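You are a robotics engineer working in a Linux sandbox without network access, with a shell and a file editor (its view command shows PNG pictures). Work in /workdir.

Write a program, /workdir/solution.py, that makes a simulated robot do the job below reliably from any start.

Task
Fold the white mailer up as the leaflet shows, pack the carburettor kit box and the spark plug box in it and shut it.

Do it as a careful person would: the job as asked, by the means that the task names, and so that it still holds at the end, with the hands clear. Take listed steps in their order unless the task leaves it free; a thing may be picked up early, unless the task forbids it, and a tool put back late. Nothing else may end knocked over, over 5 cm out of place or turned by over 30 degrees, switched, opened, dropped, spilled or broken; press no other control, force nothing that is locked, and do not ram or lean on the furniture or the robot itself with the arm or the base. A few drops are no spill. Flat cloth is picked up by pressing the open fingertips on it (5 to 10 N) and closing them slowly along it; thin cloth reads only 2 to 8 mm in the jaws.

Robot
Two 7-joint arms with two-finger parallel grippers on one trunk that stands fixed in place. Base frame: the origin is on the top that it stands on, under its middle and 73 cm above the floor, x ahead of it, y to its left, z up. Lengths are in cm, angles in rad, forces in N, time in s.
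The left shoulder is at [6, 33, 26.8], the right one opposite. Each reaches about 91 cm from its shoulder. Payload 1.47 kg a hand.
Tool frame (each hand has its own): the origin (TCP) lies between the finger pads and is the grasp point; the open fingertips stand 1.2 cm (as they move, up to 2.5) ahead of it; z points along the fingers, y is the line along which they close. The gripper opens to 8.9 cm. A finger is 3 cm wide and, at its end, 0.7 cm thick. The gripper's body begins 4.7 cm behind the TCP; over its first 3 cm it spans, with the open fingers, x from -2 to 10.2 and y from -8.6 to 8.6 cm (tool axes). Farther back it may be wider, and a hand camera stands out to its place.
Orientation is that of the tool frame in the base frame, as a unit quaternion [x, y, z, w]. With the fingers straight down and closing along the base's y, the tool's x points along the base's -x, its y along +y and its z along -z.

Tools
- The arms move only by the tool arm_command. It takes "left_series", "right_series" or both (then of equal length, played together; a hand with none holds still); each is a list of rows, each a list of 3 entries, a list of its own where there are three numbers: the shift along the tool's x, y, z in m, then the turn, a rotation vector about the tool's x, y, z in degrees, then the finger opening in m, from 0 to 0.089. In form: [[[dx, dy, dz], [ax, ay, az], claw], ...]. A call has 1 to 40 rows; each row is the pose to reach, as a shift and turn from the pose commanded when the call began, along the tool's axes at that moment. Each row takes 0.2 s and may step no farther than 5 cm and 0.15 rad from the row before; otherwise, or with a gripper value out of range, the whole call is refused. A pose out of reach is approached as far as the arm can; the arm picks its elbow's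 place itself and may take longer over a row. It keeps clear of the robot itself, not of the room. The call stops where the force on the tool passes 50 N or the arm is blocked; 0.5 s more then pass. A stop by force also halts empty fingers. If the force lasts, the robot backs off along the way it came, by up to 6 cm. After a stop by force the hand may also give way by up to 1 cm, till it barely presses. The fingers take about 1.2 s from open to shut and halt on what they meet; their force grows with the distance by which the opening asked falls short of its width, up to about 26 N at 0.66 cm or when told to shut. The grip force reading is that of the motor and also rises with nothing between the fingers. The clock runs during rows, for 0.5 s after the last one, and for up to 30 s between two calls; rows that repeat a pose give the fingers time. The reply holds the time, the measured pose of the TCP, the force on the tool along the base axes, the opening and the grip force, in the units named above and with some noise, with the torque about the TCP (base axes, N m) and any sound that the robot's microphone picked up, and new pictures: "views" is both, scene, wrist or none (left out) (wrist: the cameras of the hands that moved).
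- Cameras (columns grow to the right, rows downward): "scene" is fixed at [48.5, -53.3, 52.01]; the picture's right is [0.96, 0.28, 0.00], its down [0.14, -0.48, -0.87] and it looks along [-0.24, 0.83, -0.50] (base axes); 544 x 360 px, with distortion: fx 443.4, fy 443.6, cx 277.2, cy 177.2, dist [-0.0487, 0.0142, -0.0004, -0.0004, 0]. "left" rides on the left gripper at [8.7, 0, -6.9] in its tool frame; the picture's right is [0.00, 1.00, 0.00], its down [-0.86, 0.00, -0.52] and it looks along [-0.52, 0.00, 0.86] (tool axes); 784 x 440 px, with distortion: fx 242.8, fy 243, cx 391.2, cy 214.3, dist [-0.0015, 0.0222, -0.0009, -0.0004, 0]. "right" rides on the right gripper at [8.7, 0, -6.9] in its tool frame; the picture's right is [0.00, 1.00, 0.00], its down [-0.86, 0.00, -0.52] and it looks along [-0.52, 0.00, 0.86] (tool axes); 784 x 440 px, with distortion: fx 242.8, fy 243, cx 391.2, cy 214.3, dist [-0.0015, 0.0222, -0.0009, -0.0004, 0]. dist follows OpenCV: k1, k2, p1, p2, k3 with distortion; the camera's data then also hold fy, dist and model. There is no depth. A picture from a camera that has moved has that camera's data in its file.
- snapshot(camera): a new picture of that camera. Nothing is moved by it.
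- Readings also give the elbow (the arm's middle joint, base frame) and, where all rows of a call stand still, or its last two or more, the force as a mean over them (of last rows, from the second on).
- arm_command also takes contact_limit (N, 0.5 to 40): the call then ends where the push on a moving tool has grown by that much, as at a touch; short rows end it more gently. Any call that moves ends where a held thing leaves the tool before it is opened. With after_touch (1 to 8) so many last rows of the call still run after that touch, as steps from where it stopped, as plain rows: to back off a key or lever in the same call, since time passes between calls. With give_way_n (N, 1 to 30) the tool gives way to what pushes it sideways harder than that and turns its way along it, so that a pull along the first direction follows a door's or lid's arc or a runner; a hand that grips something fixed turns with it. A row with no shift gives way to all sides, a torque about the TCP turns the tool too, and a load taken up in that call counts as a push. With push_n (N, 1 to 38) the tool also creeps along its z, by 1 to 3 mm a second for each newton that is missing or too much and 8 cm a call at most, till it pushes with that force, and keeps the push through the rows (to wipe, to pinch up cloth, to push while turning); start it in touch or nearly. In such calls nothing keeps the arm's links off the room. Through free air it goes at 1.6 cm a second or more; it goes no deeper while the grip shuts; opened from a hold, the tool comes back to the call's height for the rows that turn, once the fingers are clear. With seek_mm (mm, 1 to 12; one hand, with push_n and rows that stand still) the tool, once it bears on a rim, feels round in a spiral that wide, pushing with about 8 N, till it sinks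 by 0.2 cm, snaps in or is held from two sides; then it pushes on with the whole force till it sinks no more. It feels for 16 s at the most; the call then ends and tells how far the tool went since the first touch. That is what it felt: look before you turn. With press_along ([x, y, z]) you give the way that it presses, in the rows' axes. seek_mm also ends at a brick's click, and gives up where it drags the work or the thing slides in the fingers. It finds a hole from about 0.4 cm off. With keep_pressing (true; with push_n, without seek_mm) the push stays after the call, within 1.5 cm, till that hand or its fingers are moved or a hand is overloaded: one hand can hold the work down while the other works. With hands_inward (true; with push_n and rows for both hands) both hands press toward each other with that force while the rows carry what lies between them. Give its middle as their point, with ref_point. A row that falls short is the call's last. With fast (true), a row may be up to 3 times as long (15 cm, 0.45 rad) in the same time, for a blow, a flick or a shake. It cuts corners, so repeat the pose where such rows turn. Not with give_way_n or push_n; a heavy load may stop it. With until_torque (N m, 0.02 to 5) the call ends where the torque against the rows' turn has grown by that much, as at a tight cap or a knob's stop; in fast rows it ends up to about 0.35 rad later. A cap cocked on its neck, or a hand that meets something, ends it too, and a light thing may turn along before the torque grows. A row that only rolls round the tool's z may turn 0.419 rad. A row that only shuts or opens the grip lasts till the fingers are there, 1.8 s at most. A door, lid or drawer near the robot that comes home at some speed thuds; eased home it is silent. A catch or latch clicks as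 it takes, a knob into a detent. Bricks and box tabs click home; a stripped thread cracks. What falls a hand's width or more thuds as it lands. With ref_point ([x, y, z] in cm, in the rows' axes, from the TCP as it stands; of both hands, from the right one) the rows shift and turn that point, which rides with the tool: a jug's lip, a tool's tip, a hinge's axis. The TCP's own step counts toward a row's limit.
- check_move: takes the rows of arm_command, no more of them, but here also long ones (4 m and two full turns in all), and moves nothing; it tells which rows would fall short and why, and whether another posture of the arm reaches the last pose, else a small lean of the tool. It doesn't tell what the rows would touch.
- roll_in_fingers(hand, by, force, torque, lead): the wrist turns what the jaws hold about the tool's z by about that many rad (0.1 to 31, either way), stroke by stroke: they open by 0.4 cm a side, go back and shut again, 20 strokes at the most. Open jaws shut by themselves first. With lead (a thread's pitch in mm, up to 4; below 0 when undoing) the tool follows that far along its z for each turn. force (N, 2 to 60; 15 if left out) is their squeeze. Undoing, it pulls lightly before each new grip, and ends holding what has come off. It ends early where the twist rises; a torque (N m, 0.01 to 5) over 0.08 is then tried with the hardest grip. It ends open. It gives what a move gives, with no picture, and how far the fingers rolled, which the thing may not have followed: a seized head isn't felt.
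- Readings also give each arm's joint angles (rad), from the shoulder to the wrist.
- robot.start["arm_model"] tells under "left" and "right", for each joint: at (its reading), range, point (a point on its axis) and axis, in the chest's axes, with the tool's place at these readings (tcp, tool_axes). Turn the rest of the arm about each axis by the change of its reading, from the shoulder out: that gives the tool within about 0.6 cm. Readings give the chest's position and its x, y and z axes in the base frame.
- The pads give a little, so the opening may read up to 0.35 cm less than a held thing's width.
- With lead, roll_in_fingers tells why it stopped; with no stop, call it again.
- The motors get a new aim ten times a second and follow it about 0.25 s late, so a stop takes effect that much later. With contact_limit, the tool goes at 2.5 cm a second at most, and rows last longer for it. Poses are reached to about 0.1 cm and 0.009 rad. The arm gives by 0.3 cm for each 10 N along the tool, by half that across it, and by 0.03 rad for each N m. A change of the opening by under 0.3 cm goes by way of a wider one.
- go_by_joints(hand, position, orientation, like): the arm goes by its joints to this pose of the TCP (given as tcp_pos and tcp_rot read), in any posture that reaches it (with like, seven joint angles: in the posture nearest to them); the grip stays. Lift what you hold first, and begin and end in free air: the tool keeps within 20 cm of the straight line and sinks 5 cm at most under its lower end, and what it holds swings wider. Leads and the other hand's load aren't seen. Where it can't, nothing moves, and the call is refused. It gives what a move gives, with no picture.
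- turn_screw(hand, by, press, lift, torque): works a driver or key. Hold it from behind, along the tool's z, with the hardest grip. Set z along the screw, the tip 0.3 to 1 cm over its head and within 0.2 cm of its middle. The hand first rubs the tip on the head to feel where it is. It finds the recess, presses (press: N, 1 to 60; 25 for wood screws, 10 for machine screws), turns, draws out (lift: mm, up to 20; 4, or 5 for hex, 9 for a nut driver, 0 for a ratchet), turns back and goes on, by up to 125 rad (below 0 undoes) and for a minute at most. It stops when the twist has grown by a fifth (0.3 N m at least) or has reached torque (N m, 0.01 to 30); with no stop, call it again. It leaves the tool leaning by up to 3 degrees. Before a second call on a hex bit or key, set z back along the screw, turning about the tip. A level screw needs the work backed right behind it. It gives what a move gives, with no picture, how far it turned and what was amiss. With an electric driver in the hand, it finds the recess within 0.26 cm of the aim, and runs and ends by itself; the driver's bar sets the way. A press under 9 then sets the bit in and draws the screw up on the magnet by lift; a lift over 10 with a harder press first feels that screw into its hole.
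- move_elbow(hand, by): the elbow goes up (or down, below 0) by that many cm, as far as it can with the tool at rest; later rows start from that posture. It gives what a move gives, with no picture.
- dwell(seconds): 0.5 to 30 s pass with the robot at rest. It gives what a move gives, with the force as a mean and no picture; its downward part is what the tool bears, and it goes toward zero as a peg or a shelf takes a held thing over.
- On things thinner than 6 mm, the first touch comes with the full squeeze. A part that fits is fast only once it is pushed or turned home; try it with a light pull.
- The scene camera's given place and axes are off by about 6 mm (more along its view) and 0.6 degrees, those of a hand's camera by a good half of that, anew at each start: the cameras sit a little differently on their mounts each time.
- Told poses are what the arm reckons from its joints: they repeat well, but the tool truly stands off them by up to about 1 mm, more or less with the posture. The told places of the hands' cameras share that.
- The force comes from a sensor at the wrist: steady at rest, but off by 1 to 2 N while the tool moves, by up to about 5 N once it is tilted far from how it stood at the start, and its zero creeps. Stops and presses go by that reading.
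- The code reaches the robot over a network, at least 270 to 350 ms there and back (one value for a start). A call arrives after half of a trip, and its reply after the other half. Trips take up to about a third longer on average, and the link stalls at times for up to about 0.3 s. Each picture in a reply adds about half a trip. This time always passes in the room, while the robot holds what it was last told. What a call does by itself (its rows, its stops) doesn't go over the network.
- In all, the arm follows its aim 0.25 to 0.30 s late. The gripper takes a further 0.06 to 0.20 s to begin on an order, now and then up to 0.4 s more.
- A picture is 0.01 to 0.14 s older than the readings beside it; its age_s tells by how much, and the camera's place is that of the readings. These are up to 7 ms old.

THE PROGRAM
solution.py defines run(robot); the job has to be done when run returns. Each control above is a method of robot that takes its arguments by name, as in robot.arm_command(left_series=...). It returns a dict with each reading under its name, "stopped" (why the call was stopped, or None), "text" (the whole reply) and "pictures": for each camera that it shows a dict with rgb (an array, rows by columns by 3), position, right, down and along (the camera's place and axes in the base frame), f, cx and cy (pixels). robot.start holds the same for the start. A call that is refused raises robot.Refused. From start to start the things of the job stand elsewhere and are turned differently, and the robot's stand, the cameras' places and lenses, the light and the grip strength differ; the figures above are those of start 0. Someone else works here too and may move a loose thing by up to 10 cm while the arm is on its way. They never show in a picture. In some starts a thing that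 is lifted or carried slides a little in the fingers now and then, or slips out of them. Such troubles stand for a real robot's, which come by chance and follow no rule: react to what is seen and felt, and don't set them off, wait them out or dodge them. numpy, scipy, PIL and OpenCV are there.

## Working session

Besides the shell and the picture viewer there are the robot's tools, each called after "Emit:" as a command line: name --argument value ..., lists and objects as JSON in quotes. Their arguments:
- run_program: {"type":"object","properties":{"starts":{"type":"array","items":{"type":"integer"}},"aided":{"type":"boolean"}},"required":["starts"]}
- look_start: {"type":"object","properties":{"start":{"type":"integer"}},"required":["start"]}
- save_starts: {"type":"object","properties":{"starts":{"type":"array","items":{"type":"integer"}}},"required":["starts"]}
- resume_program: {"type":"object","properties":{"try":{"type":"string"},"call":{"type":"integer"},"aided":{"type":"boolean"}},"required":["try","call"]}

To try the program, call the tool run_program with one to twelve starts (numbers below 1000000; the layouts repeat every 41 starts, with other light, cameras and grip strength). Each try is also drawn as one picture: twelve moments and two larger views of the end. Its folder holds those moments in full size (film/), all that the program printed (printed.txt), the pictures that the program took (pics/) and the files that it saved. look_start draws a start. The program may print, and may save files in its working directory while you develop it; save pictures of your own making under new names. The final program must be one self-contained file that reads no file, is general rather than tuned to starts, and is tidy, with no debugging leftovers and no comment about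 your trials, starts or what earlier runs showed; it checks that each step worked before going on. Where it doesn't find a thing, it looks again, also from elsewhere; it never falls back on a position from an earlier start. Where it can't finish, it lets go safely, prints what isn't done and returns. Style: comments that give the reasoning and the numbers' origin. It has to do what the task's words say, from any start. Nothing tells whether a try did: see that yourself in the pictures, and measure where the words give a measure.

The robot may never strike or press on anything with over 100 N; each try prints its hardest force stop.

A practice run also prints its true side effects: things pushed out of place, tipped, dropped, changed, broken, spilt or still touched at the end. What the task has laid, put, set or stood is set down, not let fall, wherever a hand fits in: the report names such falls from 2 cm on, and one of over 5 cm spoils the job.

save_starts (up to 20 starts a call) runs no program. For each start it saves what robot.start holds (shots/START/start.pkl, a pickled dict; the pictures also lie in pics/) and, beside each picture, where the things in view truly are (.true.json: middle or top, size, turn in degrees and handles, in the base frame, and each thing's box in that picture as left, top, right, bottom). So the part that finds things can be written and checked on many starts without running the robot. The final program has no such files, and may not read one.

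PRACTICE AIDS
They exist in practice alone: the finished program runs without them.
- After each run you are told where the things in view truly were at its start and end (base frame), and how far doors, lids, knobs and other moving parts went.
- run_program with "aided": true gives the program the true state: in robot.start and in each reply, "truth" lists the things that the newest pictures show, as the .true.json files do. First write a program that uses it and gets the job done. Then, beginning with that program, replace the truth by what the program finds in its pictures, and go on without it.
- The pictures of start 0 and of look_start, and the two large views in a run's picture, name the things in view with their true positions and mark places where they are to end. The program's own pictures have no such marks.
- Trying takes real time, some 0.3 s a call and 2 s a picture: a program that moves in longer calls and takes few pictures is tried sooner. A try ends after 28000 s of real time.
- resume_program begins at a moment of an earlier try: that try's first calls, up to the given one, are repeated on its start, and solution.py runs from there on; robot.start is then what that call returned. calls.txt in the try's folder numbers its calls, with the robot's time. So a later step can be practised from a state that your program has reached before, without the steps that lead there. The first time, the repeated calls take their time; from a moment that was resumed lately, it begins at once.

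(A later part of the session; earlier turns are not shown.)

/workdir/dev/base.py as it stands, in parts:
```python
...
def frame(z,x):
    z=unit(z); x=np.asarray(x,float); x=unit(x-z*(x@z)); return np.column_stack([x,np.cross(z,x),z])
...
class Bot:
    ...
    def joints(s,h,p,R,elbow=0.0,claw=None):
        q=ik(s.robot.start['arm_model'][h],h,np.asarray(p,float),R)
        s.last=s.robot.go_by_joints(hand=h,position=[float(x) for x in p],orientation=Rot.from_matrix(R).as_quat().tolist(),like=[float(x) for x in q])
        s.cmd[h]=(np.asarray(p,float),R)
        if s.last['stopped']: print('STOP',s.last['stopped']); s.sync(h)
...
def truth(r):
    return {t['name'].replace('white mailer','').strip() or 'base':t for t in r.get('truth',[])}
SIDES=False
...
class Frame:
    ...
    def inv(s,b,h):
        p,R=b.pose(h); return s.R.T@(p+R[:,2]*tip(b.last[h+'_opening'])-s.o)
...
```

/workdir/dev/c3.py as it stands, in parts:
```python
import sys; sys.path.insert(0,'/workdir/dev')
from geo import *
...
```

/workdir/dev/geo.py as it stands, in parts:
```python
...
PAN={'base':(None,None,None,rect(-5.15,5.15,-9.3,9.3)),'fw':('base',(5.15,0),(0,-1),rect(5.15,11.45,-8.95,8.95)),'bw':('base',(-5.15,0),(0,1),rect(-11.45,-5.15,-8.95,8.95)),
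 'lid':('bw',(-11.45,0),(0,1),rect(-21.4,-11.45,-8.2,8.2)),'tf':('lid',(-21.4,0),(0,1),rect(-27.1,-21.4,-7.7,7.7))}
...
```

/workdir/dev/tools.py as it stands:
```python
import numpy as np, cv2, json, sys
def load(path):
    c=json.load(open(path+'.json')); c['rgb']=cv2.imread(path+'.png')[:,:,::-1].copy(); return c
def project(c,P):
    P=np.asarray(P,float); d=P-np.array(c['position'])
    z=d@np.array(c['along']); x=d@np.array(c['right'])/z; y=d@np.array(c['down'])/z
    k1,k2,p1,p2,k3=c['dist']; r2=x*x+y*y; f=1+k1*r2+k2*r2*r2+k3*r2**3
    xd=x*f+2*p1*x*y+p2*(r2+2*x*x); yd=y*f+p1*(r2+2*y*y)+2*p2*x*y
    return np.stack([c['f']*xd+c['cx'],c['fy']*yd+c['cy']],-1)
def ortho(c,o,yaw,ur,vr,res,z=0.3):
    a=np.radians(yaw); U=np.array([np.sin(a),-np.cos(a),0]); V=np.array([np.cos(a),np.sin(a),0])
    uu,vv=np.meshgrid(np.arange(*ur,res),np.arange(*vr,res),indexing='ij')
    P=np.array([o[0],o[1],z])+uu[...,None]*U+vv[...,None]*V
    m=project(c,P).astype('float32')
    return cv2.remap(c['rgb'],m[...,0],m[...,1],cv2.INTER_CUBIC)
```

```bash
cd /workdir && cat > dev/lay.py <<'F'
import sys; sys.path.insert(0,'/workdir/dev')
import json,glob,pickle,numpy as np,cv2
from geo import PAN,Frame
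from tools import *
def things(n):
    T={}
    for f in glob.glob(f'/workdir/shots/{n}/pics/*.true.json'):
        for t in json.load(open(f))['things']: T[t['name']]=t
    return T
if __name__=='__main__':
  tiles=[]
  for n in range(41):
    T=things(n); S=pickle.load(open(f'/workdir/shots/{n}/start.pkl','rb'))
    print(n,np.round(S['left_tcp_pos']),np.round(S['right_tcp_pos']),end=' | ' if n%3!=2 else '\n')
    k=2.2; px=lambda p:(int((75-p[1])*k),int((55-p[0])*k))
    c=load(f'/workdir/shots/{n}/pics/000_scene')
    yy,xx=np.meshgrid(75-np.arange(int(130*k))/k,55-np.arange(int(75*k))/k)
    m=project(c,np.stack([xx,yy,0*xx],-1)).astype('float32'); im=np.ascontiguousarray(cv2.remap(c['rgb'],m[...,0],m[...,1],cv2.INTER_LINEAR)[:,:,::-1])
    t=T['white mailer']; M=Frame(t['centre'],t['yaw'])
    for kk,v in PAN.items(): cv2.polylines(im,[np.array([px(M.o+M.R@[a,b,0]) for a,b in v[3]])],True,(0,0,255) if kk=='fw' else (255,0,255),1)
    for nm,L,W,col in(('carburettor kit box',8,4.8,(0,255,255)),('spark plug box',8.2,2.4,(255,100,0))):
        if nm in T:
            t=T[nm]; F=Frame(t['centre'],t['yaw']); cv2.fillPoly(im,[np.array([px(F.o+F.R@[a*W/2,b*L/2,0]) for a,b in((1,1),(1,-1),(-1,-1),(-1,1))])],col)
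    for p,r in(((6,33),6.3),((6,-33),6.3),((0,0),4.5)): cv2.circle(im,px(p),int(r*k),(0,255,0),1)
    cv2.putText(im,str(n),(3,14),0,.5,(255,255,255),2); tiles.append(im)
  tiles+=[tiles[0]*0]; cv2.imwrite('/workdir/dev/lay.png',np.vstack([np.hstack(tiles[i:i+6]) for i in range(0,42,6)]))
F
python dev/lay.py
```

```text
0 [ 7. 73. 34.] [46.  2. 32.] | 1 [37. 28. 31.] [ 50. -11.  25.] | 2 [35. 18. 34.] [ 43. -17.  27.]
3 [ 9. 62. 24.] [53. -2. 31.] | 4 [ 7. 62. 32.] [46.  1. 30.] | 5 [ 7. 73. 31.] [46.  3. 27.]
6 [38.  8. 30.] [ 39. -24.  30.] | 7 [ 7. 73. 32.] [46.  1. 30.] | 8 [ 7. 73. 28.] [39.  6. 31.]
9 [37. 28. 33.] [50.  2. 30.] | 10 [35. 17. 34.] [ 44. -13.  25.] | 11 [ 7. 73. 33.] [46.  8. 30.]
12 [41. 21. 25.] [ 38. -10.  31.] | 13 [38. 26. 33.] [ 37. -12.  31.] | 14 [ 7. 73. 30.] [46.  2. 33.]
15 [39. 25. 34.] [39. -6. 30.] | 16 [ 7. 62. 27.] [38.  7. 30.] | 17 [42. 25. 26.] [ 44. -14.  28.]
18 [ 8. 62. 34.] [46.  5. 27.] | 19 [39. 25. 32.] [ 45. -12.  28.] | 20 [34. 45. 34.] [46.  1. 28.]
21 [10. 62. 31.] [46.  2. 30.] | 22 [ 7. 73. 34.] [39.  6. 33.] | 23 [19. 71. 25.] [46.  5. 27.]
24 [ 7. 73. 31.] [46.  0. 31.] | 25 [ 7. 73. 33.] [39.  6. 33.] | 26 [ 7. 73. 34.] [39.  7. 33.]
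27 [39. 26. 33.] [39. -3. 31.] | 28 [40. 33. 32.] [46. -6. 24.] | 29 [43. 18. 29.] [ 42. -20.  27.]
30 [ 7. 73. 34.] [46.  6. 25.] | 31 [20. 71. 24.] [46. -8. 26.] | 32 [ 7. 73. 33.] [52.  2. 26.]
33 [ 7. 73. 34.] [39.  4. 30.] | 34 [ 7. 73. 32.] [39.  4. 33.] | 35 [ 7. 62. 34.] [46.  8. 30.]
36 [43. 18. 27.] [38. -9. 32.] | 37 [ 7. 73. 24.] [46.  0. 26.] | 38 [ 7. 73. 34.] [46.  4. 34.]
39 [40. 30. 32.] [46. -3. 26.] | 40 [26. 67. 27.] [49. -6. 27.] | 
```

View /workdir/dev/lay.png

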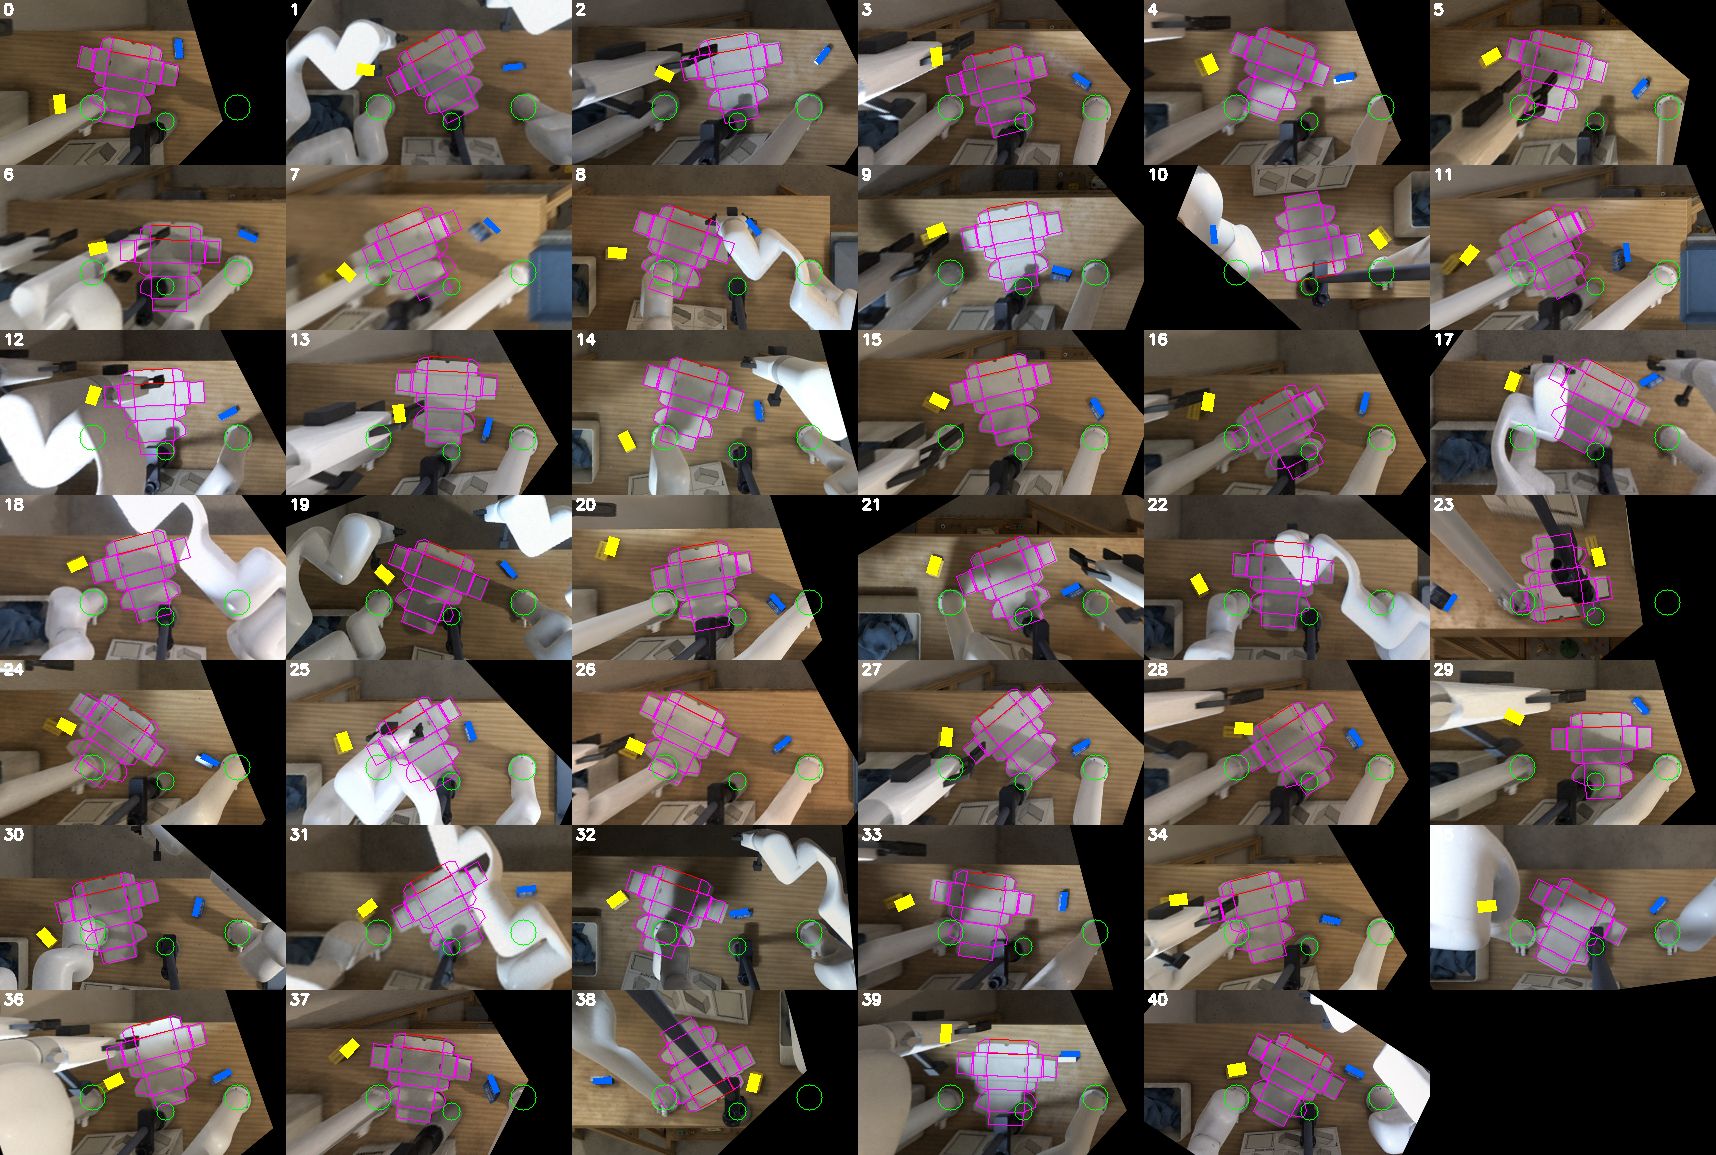

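```bash
cd /workdir && cat dev/mont.py && ls runs | tail -22 | tr '\n' ' ' && for r in 036 047 051; do ls runs/${r}_start31/pics | grep png | tr '\n' ' '; echo; done; head -c 600 runs/047_start31/pics/$(ls runs/047_start31/pics | grep 'left.json' | head -1)
```

```text
import sys,cv2,numpy as np
# usage: mont.py out cols scale [x0,y0,x1,y1|-] files...
out,cols,sc,crop=sys.argv[1],int(sys.argv[2]),float(sys.argv[3]),sys.argv[4]
ims=[]
for f in sys.argv[5:]:
    im=cv2.imread(f)
    if crop!='-':
        x0,y0,x1,y1=map(int,crop.split(',')); im=im[y0:y1,x0:x1]
    im=cv2.resize(im,None,fx=sc,fy=sc,interpolation=cv2.INTER_AREA if sc<1 else cv2.INTER_CUBIC)
    cv2.putText(im,f.split('/')[-1][:-4],(3,14),0,.5,(0,255,255),1); ims.append(im)
H=max(i.shape[0] for i in ims); W=max(i.shape[1] for i in ims)
ims=[cv2.copyMakeBorder(i,0,H-i.shape[0],0,W-i.shape[1],0) for i in ims]
while len(ims)%cols: ims.append(np.zeros_like(ims[0]))
cv2.imwrite(out,np.vstack([np.hstack(ims[i:i+cols]) for i in range(0,len(ims),cols)]))
033_start31 034_start31 035_start31 036_start31 037_start31 038_start31 039_start31 040_start31 041_start31 042_start31 043_start31 044_start31 045_start31 046_start31 047_start31 048_start31 049_start31 050_start31 051_start31 052_start31 053_start31 054_start31 000_left.png 000_right.png 000_scene.png 005_scene.png 018_left.png 020_left.png 026_left.png 028_left.png 031_left.png 038_left.png 041_left.png 042_left.png 043_left.png 045_left.png 048_left.png 049_left.png 049_scene.png 052_scene.png 
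054_left.png 057_right.png 058_right.png 060_right.png 061_right.png 062_left.png 063_right.png 065_right.png 066_right.png 067_left.png 068_right.png 070_left.png 071_left.png 072_right.png 074_right.png 075_left.png 077_left.png 078_left.png 081_right.png 084_left.png 085_left.png 087_left.png 088_left.png 089_left.png 090_left.png 092_left.png 093_left.png 094_left.png 095_left.png 096_left.png 098_left.png 099_left.png 100_left.png 101_left.png 102_left.png 103_right.png 106_left.png 107_right.png 109_left.png 113_right.png 114_right.png 115_right.png 116_right.png 117_right.png 118_right.png 120_right.png 121_right.png 122_right.png 123_right.png 124_right.png 125_right.png 127_right.png 128_left.png 129_left.png 129_right.png 130_left.png 130_right.png 130_scene.png 
133_left.png 138_right.png 139_right.png 139_scene.png 140_right.png 142_left.png 147_left.png 147_right.png 148_left.png 148_right.png 148_scene.png 149_left.png 149_right.png 150_right.png 151_left.png 151_scene.png 152_right.png 153_right.png 154_right.png 
{"position": [30.83, 3.97, 15.11], "right": [-0.9256, -0.3785, -0.0031], "down": [-0.3762, 0.9189, 0.1188], "along": [-0.0421, 0.1111, -0.9929], "f": 242.8, "cx": 391.2, "cy": 214.3, "fy": 243.0, "dist": [-0.0015, 0.0222, -0.0009, -0.0004, 0], "model": "radial", "age_s": 0.047}
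```

```bash
cd /workdir && P=runs/047_start31/pics; Q=runs/051_start31/pics; python dev/mont.py dev/v.png 3 0.75 - $P/054_left.png $P/060_right.png $P/061_right.png $P/066_right.png $P/072_right.png $P/074_right.png $P/098_left.png $P/102_left.png $P/106_left.png $P/130_left.png $Q/140_right.png $Q/147_left.png
```

```text
(no output)
```

View /workdir/dev/v.png

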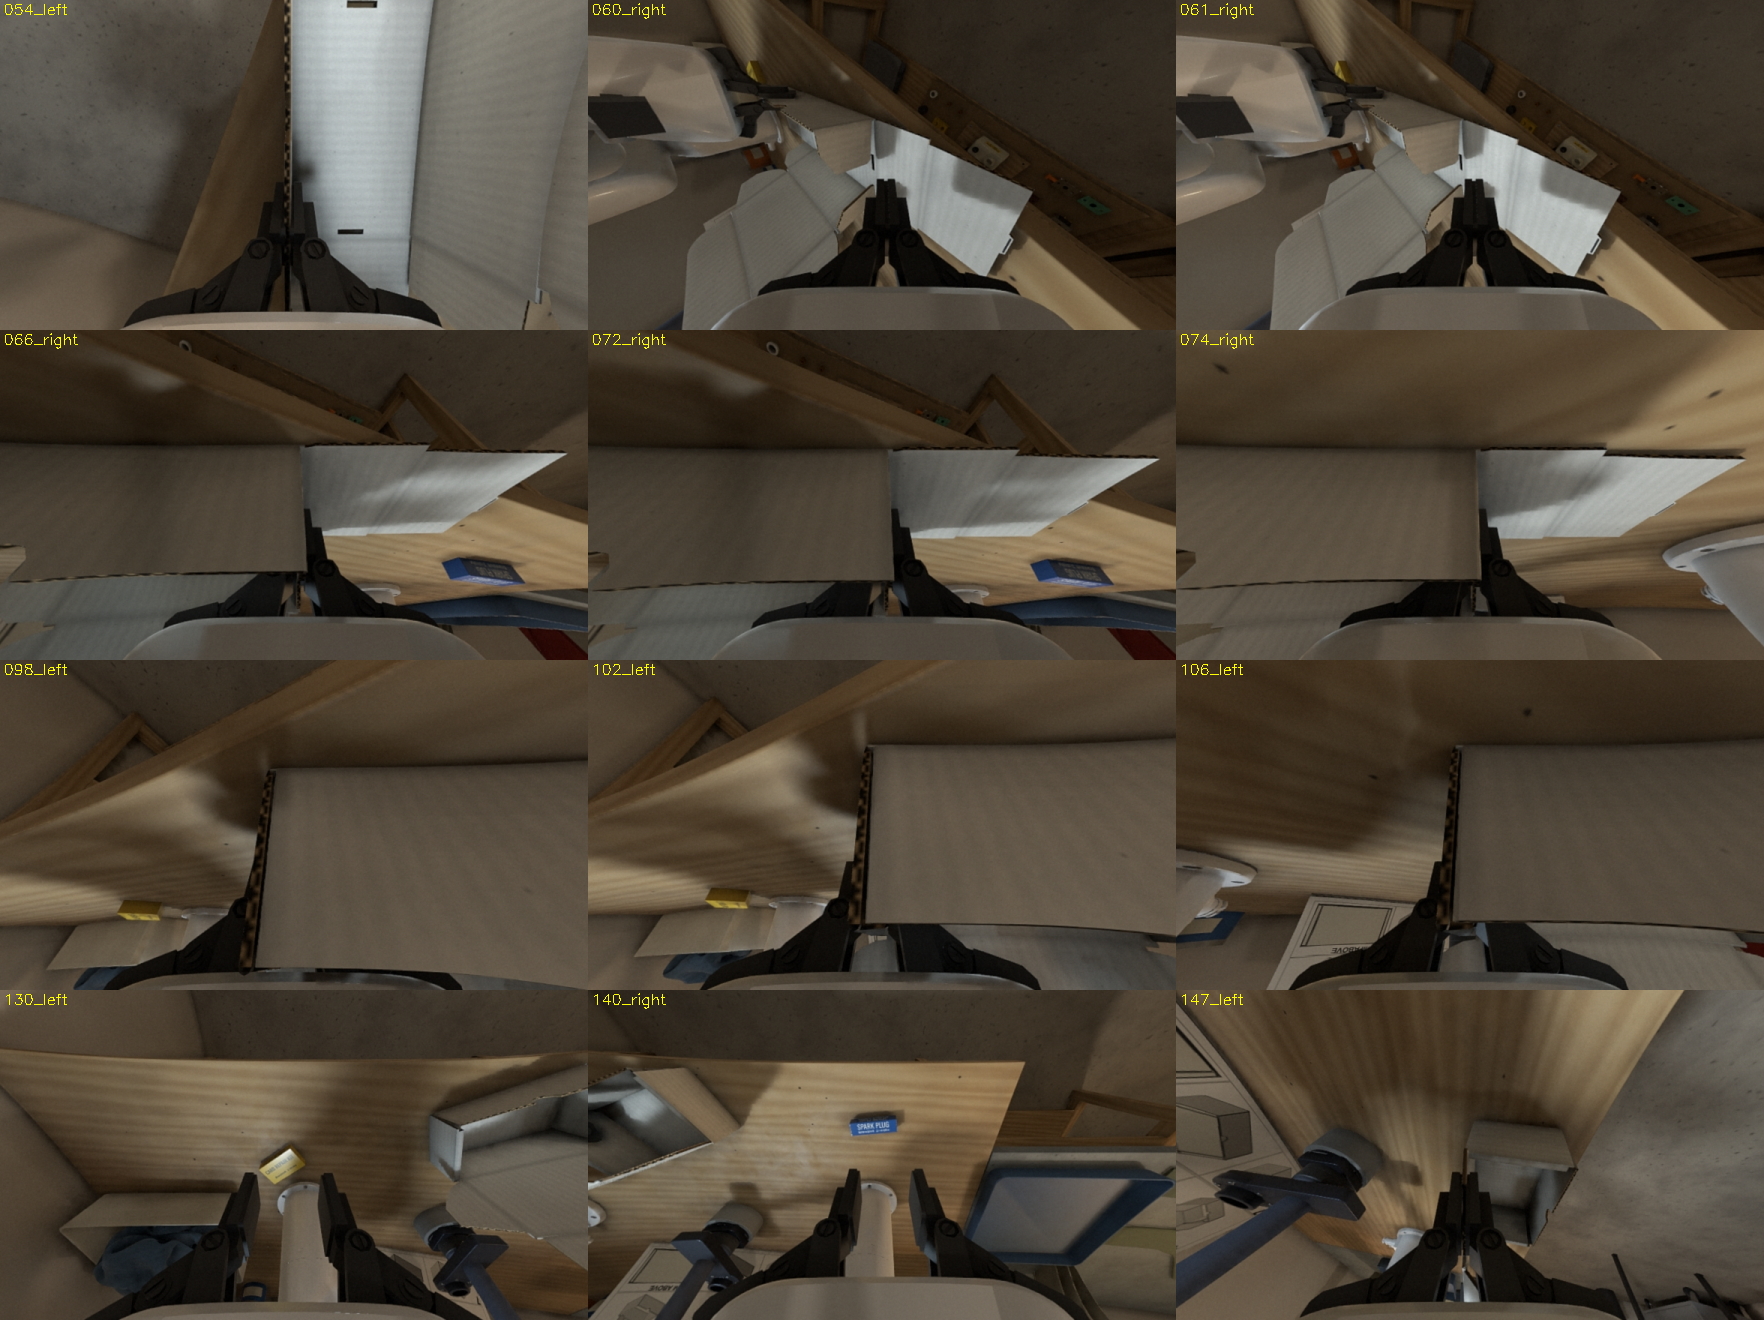

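```bash
mkdir -p /workdir/src && cd /workdir && cat > src/a_head.py <<'F'
"""Fold a roll-end mailer, pack two small boxes in it and shut it.

Lengths are in cm, angles in degrees and forces in N unless a name says otherwise.
Places on the mailer are given in its own frame: the origin lies under the middle of its
floor, u points to the front wall, v along that wall and z up.  The left hand works on the
+v side and the right hand on the -v side; `side` is +1 or -1 accordingly.
"""
import re
from collections import namedtuple

import cv2
import numpy as np
from scipy.ndimage import map_coordinates
from scipy.spatial.transform import Rotation

LEFT, RIGHT = 'left', 'right'
HAND = {1: LEFT, -1: RIGHT}
SIDE = {LEFT: 1, RIGHT: -1}
X, Y, Z = np.eye(3)


class Failed(Exception):
    """A step did not work."""


def need(ok, why):
    if not ok:
        raise Failed(why)


# ---------------------------------------------------------------- geometry

Pose = namedtuple('Pose', 'p R claw')       # TCP, tool axes, finger opening; None keeps the last
WAIT = Pose(None, None, None)


def claw(opening):
    return Pose(None, None, opening)


def sin(angle):
    return np.sin(np.radians(angle))


def cos(angle):
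    return np.cos(np.radians(angle))


def wrap(angle):
    return (angle + 180) % 360 - 180


def unit(v):
    return np.asarray(v, float) / np.linalg.norm(v)


def rot(axis, angle):
    return Rotation.from_rotvec(unit(axis) * np.radians(angle)).as_matrix()


def slope(angle):
    """The direction that rises by this angle from +u toward +z."""
    return np.array([cos(angle), 0, sin(angle)])


def steps(start, end, most):
    """Even steps of at most this size, without the start."""
    return np.linspace(start, end, int(np.ceil(abs(end - start) / most)) + 1)[1:]


def sided(side, u, v, z):
    return np.array([u, side * v, z], float)


def tool(camera, lean=0, toward=0):
    """Tool axes: fingers down, the camera on the side `camera`, the wrist leaning `toward`."""
    x = np.array([cos(camera), sin(camera), 0])
    return rot([-sin(toward), cos(toward), 0], lean) @ np.column_stack([x, np.cross(-Z, x), -Z])


def tip_ahead(opening):
    """How far the fingertips stand ahead of the TCP: they swing on 5.5 cm links, from the
    stated 1.2 cm when open to 2.5 cm."""
    return np.sqrt(5.5 ** 2 - (opening / 2 - 0.9) ** 2) - 3.0


def tip_reach(axes, direction):
    """How far the corner of the shut fingertips (3 x 1.3 cm) stands out in a direction."""
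    return 1.5 * abs(direction @ axes[:, 0]) + 0.65 * abs(direction @ axes[:, 1])


def backed(pose, distance):
    return pose._replace(p=pose.p - distance * pose.R[:, 2])


def raised(pose, height):
    return pose._replace(p=pose.p + height * Z)


class Frame:
    """A thing's place on the bench; yaw is the direction of its v axis."""

    def __init__(self, x, y, yaw):
        self.o = np.array([x, y, 0.0])
        self.yaw = yaw
        self.R = rot(Z, yaw - 90)

    def world(self, points):
        return self.o + np.asarray(points, float) @ self.R.T

    def local(self, points):
        return (np.asarray(points, float) - self.o) @ self.R

    def pose(self, tips, axes, width=0, opening=None):
        """The pose with the middle of the fingertips, `width` apart, at `tips`.  `opening` is
        what the fingers are told, where that differs from the width because they grip."""
        axes = self.R @ axes
        return Pose(self.world(tips) - axes[:, 2] * tip_ahead(width), axes,
                    width if opening is None else opening)

    def carried(self, pose, to):
        """Where a pose goes when it rides along with this frame to another."""
        return Pose(to.world(self.local(pose.p)), to.R @ self.R.T @ pose.R, pose.claw)

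    def way_to(self, goal):
        turn = wrap(goal.yaw - self.yaw)
        count = int(max(abs(turn) / 5, np.linalg.norm(goal.o - self.o) / 2)) + 1
        return [Frame(*(self.o + (goal.o - self.o) * f)[:2], self.yaw + turn * f)
                for f in np.linspace(0, 1, count + 1)[1:]]

    def near(self, other, distance, angle):
        return np.linalg.norm(self.o - other.o) < distance and abs(wrap(self.yaw - other.yaw)) < angle


BASE = Frame(0, 0, 90)


def segment_gaps(a, b, c, d):
    """Distances between the segments a-b and c-d; the arrays broadcast."""
    e, f, w = b - a, d - c, a - c
    ee, ff, ef = (e * e).sum(-1) + 1e-9, (f * f).sum(-1) + 1e-9, (e * f).sum(-1)
    ew, fw = (e * w).sum(-1), (f * w).sum(-1)
    s = np.clip((ef * fw - ew * ff) / (ee * ff - ef * ef + 1e-9), 0, 1)
    t = np.clip((ef * s + fw) / ff, 0, 1)
    s = np.clip((ef * t - ew) / ee, 0, 1)
    return np.linalg.norm(w + s[..., None] * e - t[..., None] * f, axis=-1)


F
cat > src/b_arms.py <<'F'
# ---------------------------------------------------------------- the arms

# The robot's body as capsules (end, end, radius), sized from the pictures: the pole between
# the arms with its foot and bracket, and the column under each shoulder.
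POLE = [((0, 0, 0), (0, 0, 90), 1.8), ((0, 0, 0), (0, 0, 4), 4.5), ((-7, 0, 11), (5, 0, 11), 2.8)]
COLUMN = {hand: [((6, 33 * side, 0), (6, 33 * side, 27), 5.0), ((6, 33 * side, -4), (6, 33 * side, -3), 7.0)]
          for hand, side in SIDE.items()}
# Each hand waits here, high above its own side of the bench.
HOME = {hand: Pose(np.array([30.0, 36 * side, 24]), tool(0), None) for hand, side in SIDE.items()}


def hand_capsules(pose, with_camera=True):
    tip, half = tip_ahead(pose.claw), pose.claw / 2
    parts = [((0, -2.5, -7.4), (0, 2.5, -7.4), 3.1), ((0, 0, -11), (0, 0, -25), 4.8)]
    if with_camera:
        parts.append(((9.1, 0, -8.1), (6, 0, -10), 2.0))
    for s in (1, -1):
        knuckle = (0, s * (4.6 + 0.76 * half), -4.3 - 0.12 * half ** 2)
        parts += [((x, s * (half + 0.4), tip - 0.5), (x, s * (half + 0.7), tip - 4.5), 0.9) for x in (-0.8, 0.8)]
        parts += [((0, s * (half + 1), tip - 4.5), knuckle, 1.2), (knuckle, (0, s * 4, -8.5), 1.2)]
    return [(pose.p + pose.R @ a, pose.p + pose.R @ b, r) for a, b, r in parts]


def capsule_gaps(first, second):
    a, b, r = (np.array(column, float) for column in zip(*first))
    c, d, s = (np.array(column, float) for column in zip(*second))
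    return segment_gaps(a[:, None], b[:, None], c, d) - r[:, None] - s


class ArmModel:
    """The kinematics that the robot tells, to choose postures and to judge reach."""

    def __init__(self, hand, told, chest):
        self.hand, self.told, self.chest = hand, told, np.array(chest, float)
        self.limits = np.array(told['range'])

    def forward(self, angles):
        """The tool's place and axes, and a point and the direction of each joint's axis."""
        turn, shift, points, axes = np.eye(3), self.chest, [], []
        for axis, point, change in zip(self.told['axis'], self.told['point'], np.asarray(angles) - self.told['at']):
            points.append(turn @ point + shift)
            axes.append(turn @ unit(axis))
            step = rot(axis, np.degrees(change))
            turn, shift = turn @ step, turn @ (point - step @ point) + shift
        return (turn @ self.told['tcp'] + shift, turn @ np.transpose(self.told['tool_axes']),
                np.array(points), np.array(axes))

    def posture(self, pose):
        """Joint angles (rad) for a pose, with the elbow up; None where they are not found."""
        way = pose.p - self.chest - self.told['point'][0]
        q = np.array([np.arctan2(way[1], way[0]) * self.told['axis'][0][2], -0.2, 0, 2.0, 0, 1.3, 0])
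        q[6] = max(np.linspace(-3, 3, 13), key=lambda a: np.trace(self.forward([*q[:6], a])[1].T @ pose.R))
        for count in range(60):
            p, R, points, axes = self.forward(q)
            miss = np.r_[(pose.p - p) / 30, Rotation.from_matrix(pose.R @ R.T).as_rotvec()]
            if count > 15 and np.linalg.norm(miss) < 0.003:
                q[6] = np.radians(wrap(np.degrees(q[6])))
                return q
            jacobian = np.vstack([np.cross(axes, p - points).T / 30, axes.T])
            inverse = jacobian.T @ np.linalg.inv(jacobian @ jacobian.T + 1e-3 * np.eye(6))
            untwist = -q * [0, 0, 0.3, 0, 0.1, 0, 0]
            step = inverse @ miss + (np.eye(7) - inverse @ jacobian) @ untwist
            q = q + step * min(1, 0.3 / (np.abs(step).max() + 1e-9))
        return None

    def capsules(self, angles):
        p, R, points, _ = self.forward(angles)
        return [(points[1], points[2], 6.0), (points[3], points[4], 5.5), (points[4], p - 24 * R[:, 2], 5.0)]

    def ease(self, pose):
        """The margin with which a pose is reached, below 0 where it is not: the least of the
        joints' distances from their ends (rad) and the gap to the body (in tens of cm)."""
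        q = self.posture(pose)
        if q is None:
            return -1.0
        other = COLUMN[HAND[-SIDE[self.hand]]]
        gap = min(capsule_gaps(self.capsules(q), POLE + other).min(),
                  capsule_gaps(hand_capsules(pose), POLE + other + COLUMN[self.hand]).min())
        return min((q - self.limits[:, 0]).min(), (self.limits[:, 1] - q).min(), gap / 10)


class Arms:
    """Moves the hands along poses in the base frame."""

    def __init__(self, robot):
        self.robot = robot
        self.reading = robot.start
        self.heard = ''
        self.model = {hand: ArmModel(hand, robot.start['arm_model'][hand], robot.start['chest position'])
                      for hand in SIDE}
        self.aim = {hand: self.pose(hand) for hand in SIDE}

    def pose(self, hand):
        return Pose(np.array(self.reading[hand + '_tcp_pos'], float),
                    Rotation.from_quat(self.reading[hand + '_tcp_rot']).as_matrix(), self.opening(hand))

    def opening(self, hand):
        return min(8.9, self.reading[hand + '_opening'])

    def force(self, hand):
        return np.array(self.reading[hand + '_contact_force'], float)

    def capsules(self, looking=None):
        """The whole robot as it stands, less the camera that is looking."""
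        parts = list(POLE)
        for hand in SIDE:
            parts += COLUMN[hand] + self.model[hand].capsules(self.reading[hand + '_joint angles'])
            parts += hand_capsules(self.pose(hand), hand != looking)
        return parts

    def go(self, hand, *poses, step=4.0):
        """Go through the poses, in rows of at most `step` cm.  True if the last was reached."""
        return self.together({hand: poses}, step)

    def together(self, ways, step=4.0):
        paths = {hand: self.cut(self.aim[hand], poses, step) for hand, poses in ways.items()}
        length = max(map(len, paths.values()))
        paths = {hand: path + path[-1:] * (length - len(path)) for hand, path in paths.items()}
        for first in range(0, length, 40):
            self.reading = self.robot.arm_command(**{
                hand + '_series': self.rows(hand, path[first:first + 40]) for hand, path in paths.items()})
            self.heard += self.reading['text']
            stopped, arrived = self.reading['stopped'], True
            for hand, path in paths.items():
                self.aim[hand] = path[first:first + 40][-1]
                # A pressing hand lags by up to 1 cm; beyond that the robot has dropped the aim.
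                if stopped or np.linalg.norm(self.pose(hand).p - self.aim[hand].p) > 1.2:
                    self.aim[hand] = self.pose(hand)._replace(claw=self.aim[hand].claw)
                    arrived = False
            if stopped and 'held thing left' in stopped:
                # A flap that slides off a pushing finger gives this stop too.  Go on: the steps
                # check their grips themselves.
                row = first + int(re.search(r'row (\d+)', stopped).group(1))
                return self.together({hand: path[min(row, length) - 1:] for hand, path in paths.items()}, step)
            if not arrived:
                return False
        return True

    @staticmethod
    def cut(start, poses, step):
        path = []
        for pose in poses:
            pose = Pose(*(old if new is None else new for old, new in zip(start, pose)))
            turn = Rotation.from_matrix(start.R.T @ pose.R).as_rotvec()
            count = int(np.ceil(max(np.linalg.norm(pose.p - start.p) / step, np.linalg.norm(turn) / 0.13, 1)))
            path += [Pose(start.p + (pose.p - start.p) * f, start.R @ Rotation.from_rotvec(turn * f).as_matrix(), pose.claw)
                     for f in np.linspace(0, 1, count + 1)[1:]]
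            start = pose
        return path

    def rows(self, hand, path):
        p, R, _ = self.aim[hand]
        return [[(R.T @ (pose.p - p) / 100).tolist(), Rotation.from_matrix(R.T @ pose.R).as_rotvec(degrees=True).tolist(),
                 float(np.clip(pose.claw / 100, 0, 0.089))] for pose in path]

    def travel(self, hand, pose):
        """Go through free air by the joints.  That also undoes the twist which the elbow and
        the wrist gather over many rows."""
        q = self.model[hand].posture(pose)
        need(q is not None, f'the {hand} hand cannot reach {np.round(pose.p)}')
        try:
            self.reading = self.robot.go_by_joints(hand=hand, position=pose.p.tolist(), like=q.tolist(),
                                                   orientation=Rotation.from_matrix(pose.R).as_quat().tolist())
        except self.robot.Refused as refusal:
            raise Failed(f'the {hand} hand cannot go to {np.round(pose.p)}: {refusal}') from None
        opening = self.aim[hand].claw
        self.aim[hand] = (self.pose(hand) if self.reading['stopped'] else pose)._replace(claw=opening)
        need(not self.reading['stopped'], f'the {hand} hand was stopped on its way')
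        if pose.claw not in (None, opening):
            self.go(hand, claw(pose.claw))


F
python - <<'F'
import pickle,sys,time
exec(open('src/a_head.py').read()+open('src/b_arms.py').read())
S=pickle.load(open('shots/31/start.pkl','rb')); print([k for k in S]); 
print([round(tip_ahead(w),3) for w in(0,3,8.9)])
exec(open('dev/base.py').read().split('def tip(w):')[0].split('DOWN')[0].split('def unit')[0]); print([round(1.2+np.sqrt(5.5**2-(3.5465-(8.9-w)/2)**2)-4.204,3) for w in(0,3,8.9)])
sys.path.insert(0,'dev')
import importlib.util, json, glob
def things(n):
    T={}
    for f in glob.glob(f'/workdir/shots/{n}/pics/*.true.json'):
        for t in json.load(open(f))['things']: T[t['name']]=t
    return T
A={h:ArmModel(h,S['arm_model'][h],S['chest position']) for h in SIDE}
t0=time.time()
for n in range(41):
    T=things(n); out=f'{n:2d} '
    t=T['white mailer']; M=Frame(*t['centre'][:2],t['yaw'])
    out+='press %5.2f pry %5.2f %5.2f |'%(A[RIGHT].ease(M.pose([-2,-5,.5],tool(90,10,180))),A[LEFT].ease(M.pose([12.6,-5,.5],tool(270,6,0),3.2)),A[LEFT].ease(M.pose([8,-5,3],tool(270,42,0),3.2)))
    for nm,w in(('carburettor kit box',4.8),('spark plug box',2.4)):
        if nm not in T: continue
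        t=T[nm]; out+=' '+nm[:4]
        for h in SIDE:
            out+=' '+h[0]+':'+' '.join('%5.2f'%max(A[h].ease(Frame(*t['centre'][:2],t['yaw']+90+f).pose([-1,0,1],tool(0,l,0),w+2.5)) for f in(0,180)) for l in(25,45))
    print(out)
print(time.time()-t0)
F
```

```text
['stopped', 'text', 't', 'left_tcp_pos', 'left_tcp_rot', 'left_contact_force', 'left_ft_torque', 'left_opening', 'left_finger_force', 'left_joint angles', 'left_elbow', 'right_tcp_pos', 'right_tcp_rot', 'right_contact_force', 'right_ft_torque', 'right_opening', 'right_finger_force', 'right_joint angles', 'right_elbow', 'chest position', 'chest axes', 'pictures', 'arm_model']
[np.float64(2.426), np.float64(2.467), np.float64(1.201)]
[np.float64(2.421), np.float64(2.464), np.float64(1.2)]
 0 press  0.74 pry  0.68  1.14 | carb l:-0.02  0.24 r:-1.00 -1.00 spar l: 1.22  1.30 r: 0.91  1.24
 1 press  0.55 pry  0.76  1.06 | carb l: 0.13  0.39 r: 0.16  0.27 spar l: 0.26  0.27 r: 0.10  0.33
 2 press  0.43 pry  1.01  1.39 | carb l: 0.07  0.34 r: 0.18 -0.17 spar l: 0.57  0.07 r: 0.48  0.80
 3 press  0.64 pry  0.59  0.95 | carb l: 0.47  0.79 r: 0.24 -0.33 spar l: 0.48  0.51 r: 0.12  0.42
 4 press  0.87 pry  0.88  1.40 | carb l: 0.44  0.77 r:-1.00 -0.46 spar l: 0.70  0.58 r: 0.31  0.58
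 5 press  0.85 pry  0.75  1.24 | carb l: 0.33  0.50 r:-1.00 -1.00 spar l: 0.33  0.37 r:-0.02  0.18
 6 press  0.18 pry  0.95  1.28 | carb l:-0.07  0.10 r: 0.08  0.10 spar l: 0.52  0.62 r: 0.04  0.28
 7 press  0.78 pry  0.45  0.81 | carb l: 0.09  0.38 r:-1.00 -0.69 spar l: 1.19  1.22 r: 0.54  0.87
 8 press  0.40 pry  0.47  0.92 | carb l: 0.43  0.75 r:-1.00 -1.00 spar l: 0.86  0.95 r: 0.80  1.16
 9 press  0.49 pry  0.90  1.27 | carb l: 0.10  0.30 r: 0.69  0.75 spar l:-0.12 -0.15 r: 0.19  0.04
10 press  0.49 pry -0.54 -0.55 | carb l: 0.52  0.55 r: 0.15  0.44 spar l: 0.32  0.63 r:-1.00 -1.00
11 press  0.64 pry  0.39  0.77 | carb l: 0.36  0.59 r:-1.00 -1.00 spar l: 0.99  1.03 r: 0.25  0.51
12 press  0.50 pry  0.95  1.37 | carb l: 0.30  0.61 r: 0.98  0.84 spar l:-0.07 -0.30 r:-0.13  0.14
13 press  0.50 pry  1.23  1.22 | carb l: 0.09  0.37 r: 0.38  0.41 spar l: 0.48  0.56 r: 0.01  0.25
14 press  0.84 pry  0.74  1.23 | carb l: 0.10  0.36 r:-1.00 -1.00 spar l: 0.95  1.13 r: 0.46  0.72
15 press  0.71 pry  0.94  1.37 | carb l: 0.18  0.46 r: 0.28 -0.04 spar l: 0.45  0.48 r: 0.11  0.41
16 press  0.32 pry  0.29  0.57 | carb l: 0.29  0.56 r:-1.00 -1.00 spar l: 0.80  0.57 r: 0.23  0.52
17 press  0.42 pry  1.29  1.13 | carb l: 0.50  0.81 r:-1.00 -1.00 spar l: 0.14  0.12 r: 0.41  0.61
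18 press  0.68 pry  0.72  1.09 | carb l: 0.05  0.27 r: 0.55  0.63
19 press  0.24 pry  0.88  1.34 | carb l: 0.01  0.25 r:-0.01 -0.16 spar l: 0.75  0.78 r: 0.22  0.53
20 press  0.70 pry  0.54  0.91 | carb l: 0.71  0.96 r:-1.00 -1.00 spar l: 0.11  0.47 r: 0.09  0.38
21 press  0.51 pry  0.66  0.96 | carb l: 0.23  0.51 r:-1.00 -1.00 spar l: 0.14  0.01 r: 0.02  0.01
22 press  0.73 pry  0.70  1.12 | carb l: 0.26  0.55 r:-1.00 -1.00
23 press  0.37 pry -0.05  0.32 | carb l: 0.85  1.06 r: 0.89  1.21 spar l: 0.66  0.93 r:-1.00 -1.00
24 press  0.46 pry  0.57  1.05 | carb l: 0.38  0.68 r: 0.28  0.12 spar l: 0.16  0.38 r: 0.11  0.41
25 press  0.82 pry  0.47  0.80 | carb l: 0.28  0.57 r:-1.00 -1.00 spar l: 0.96  1.12 r: 0.61  0.92
26 press  0.63 pry  0.63  1.11 | carb l: 0.21  0.52 r:-0.41 -0.64 spar l: 0.42  0.23 r: 0.02  0.23
27 press  0.53 pry  0.67  0.91 | carb l: 0.13  0.43 r: 0.53 -0.73 spar l:-0.01  0.05 r:-0.16  0.10
28 press  0.53 pry  0.52  0.78 | carb l: 0.06  0.29 r: 0.31  0.36 spar l: 0.93  0.96 r: 0.28  0.59
29 press  0.17 pry  1.04  1.40 | carb l: 0.35  0.61 r: 0.17  0.28 spar l: 1.35  1.26 r: 0.70  1.04
30 press  0.29 pry  0.35  0.76 | carb l: 0.28  0.55 r:-1.00 -1.00 spar l: 1.07  1.15 r: 0.24  0.48
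31 press  0.44 pry  0.71  0.97 | carb l:-0.09  0.13 r: 0.08  0.13 spar l: 0.24  0.33 r: 0.13  0.36
32 press  0.14 pry  0.40  0.86 | carb l: 0.39  0.61 r:-1.00 -1.00 spar l: 0.26  0.49 r: 0.17  0.21
33 press  0.53 pry  0.56  0.99 | carb l: 0.40  0.66 r:-1.00 -1.00 spar l: 0.98  1.01 r: 0.27  0.54
34 press  0.41 pry  0.38  0.78 | carb l: 0.65  0.96 r:-1.00 -1.00 spar l: 0.12 -0.14 r: 0.22  0.10
35 press -0.01 pry  0.74  1.16 | carb l: 0.28  0.56 r:-1.00  0.10 spar l: 0.35 -0.02 r: 0.01  0.29
36 press  0.50 pry  1.04  1.41 | carb l: 0.08  0.38 r: 0.39  0.42 spar l: 0.06 -0.22 r:-0.12  0.16
37 press  0.72 pry  0.69  1.13 | carb l: 0.35  0.56 r:-1.00 -1.00 spar l: 0.51  0.54 r: 0.12  0.41
38 press  0.58 pry  0.05  0.31 | carb l: 0.68  0.76 r: 0.30  0.47 spar l: 0.64  0.98 r:-1.00 -1.00
39 press  0.40 pry  0.79  1.18 | carb l: 0.66  1.00 r: 0.64  0.18 spar l: 0.79  0.84 r: 0.32  0.58
40 press  0.24 pry  0.91  1.40 | carb l:-0.09  0.18 r: 0.08  0.18 spar l: 0.76  0.80 r: 0.23  0.54
16.432634115219116
```

```bash
cd /workdir && cat > dev/exp1.py <<'F'
import pickle
def truth(r): return {t['name'].replace('white mailer','').strip() or 'base':t for t in r.get('truth',[])}
DATA=[]
def snap(a,h,tag):
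    r=a.robot.snapshot(camera=h); T=truth(r)
    DATA.append(dict(tag=tag,hand=h,pic=r['pictures'][h],reading={k:v for k,v in a.reading.items() if k not in('pictures','truth')},truth=T))
    pickle.dump(DATA,open('data.pkl','wb')); return T
def run(robot):
    a=Arms(robot); T={}
    for h in SIDE: a.travel(h,Pose(np.array([29.,30*SIDE[h],22]),tool(180+55*SIDE[h],31,55*SIDE[h]-0),8.9))
    for h in SIDE: T.update(snap(a,h,'wide'))
    t=T['base']; M=Frame(*t['centre'][:2],t['yaw']); print(t['centre'],t['yaw'])
    c=M.world([-3,0,0]); c[0]=np.clip(c[0],20,26); c[1]=np.clip(c[1],-2,12)
    for h in SIDE:
        s=SIDE[h]; keep=a.aim[h]
        for cam,lean,z,dx in((270,20,20,0),(180,31,14,8)):
            cam=cam if s>0 else 360-cam
            p=Pose(c+[dx+3,0,z],tool(cam,lean,cam+180),8.9); print(h,cam,round(a.model[h].ease(p),2))
            a.travel(h,p); snap(a,h,'cal')
        a.travel(h,HOME[h])
    h=RIGHT
    for (u,v),d,turn in(((0,0),(0,0),-30),((0,-12.4),(0,0),-30),((0,0),(5,0),0)):
        R=max((tool(cam) for cam in(90,270)),key=lambda R:a.model[h].ease(M.pose([u,v,1],R,7)))
        P=lambda z,F=M:F.pose([u,v,z],R,7)
        a.travel(h,P(14)); a.go(h,P(2),P(1),WAIT); f0=a.force(h)[2]; a.go(h,P(0),WAIT,WAIT,step=.3); f1=a.force(h)[2]-f0
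        o=M.world([u,v,0]); N=Frame(*(o+[*d,0]+rot(Z,turn)@(M.o-o))[:2],M.yaw+turn)
        a.go(h,*[P(0,F) for F in M.way_to(N)],WAIT); f2=a.force(h)-[0,0,f0]; a.go(h,P(16,N)); t=snap(a,h,'slid')['base']
        print('F',round(f1,1),np.round(f2,1),'want',np.round(N.o,1),N.yaw,'got',t['centre'],t['yaw']); M=Frame(*t['centre'][:2],t['yaw'])
F
cat src/a_head.py src/b_arms.py dev/exp1.py > solution.py
```

```text
(no output)
```

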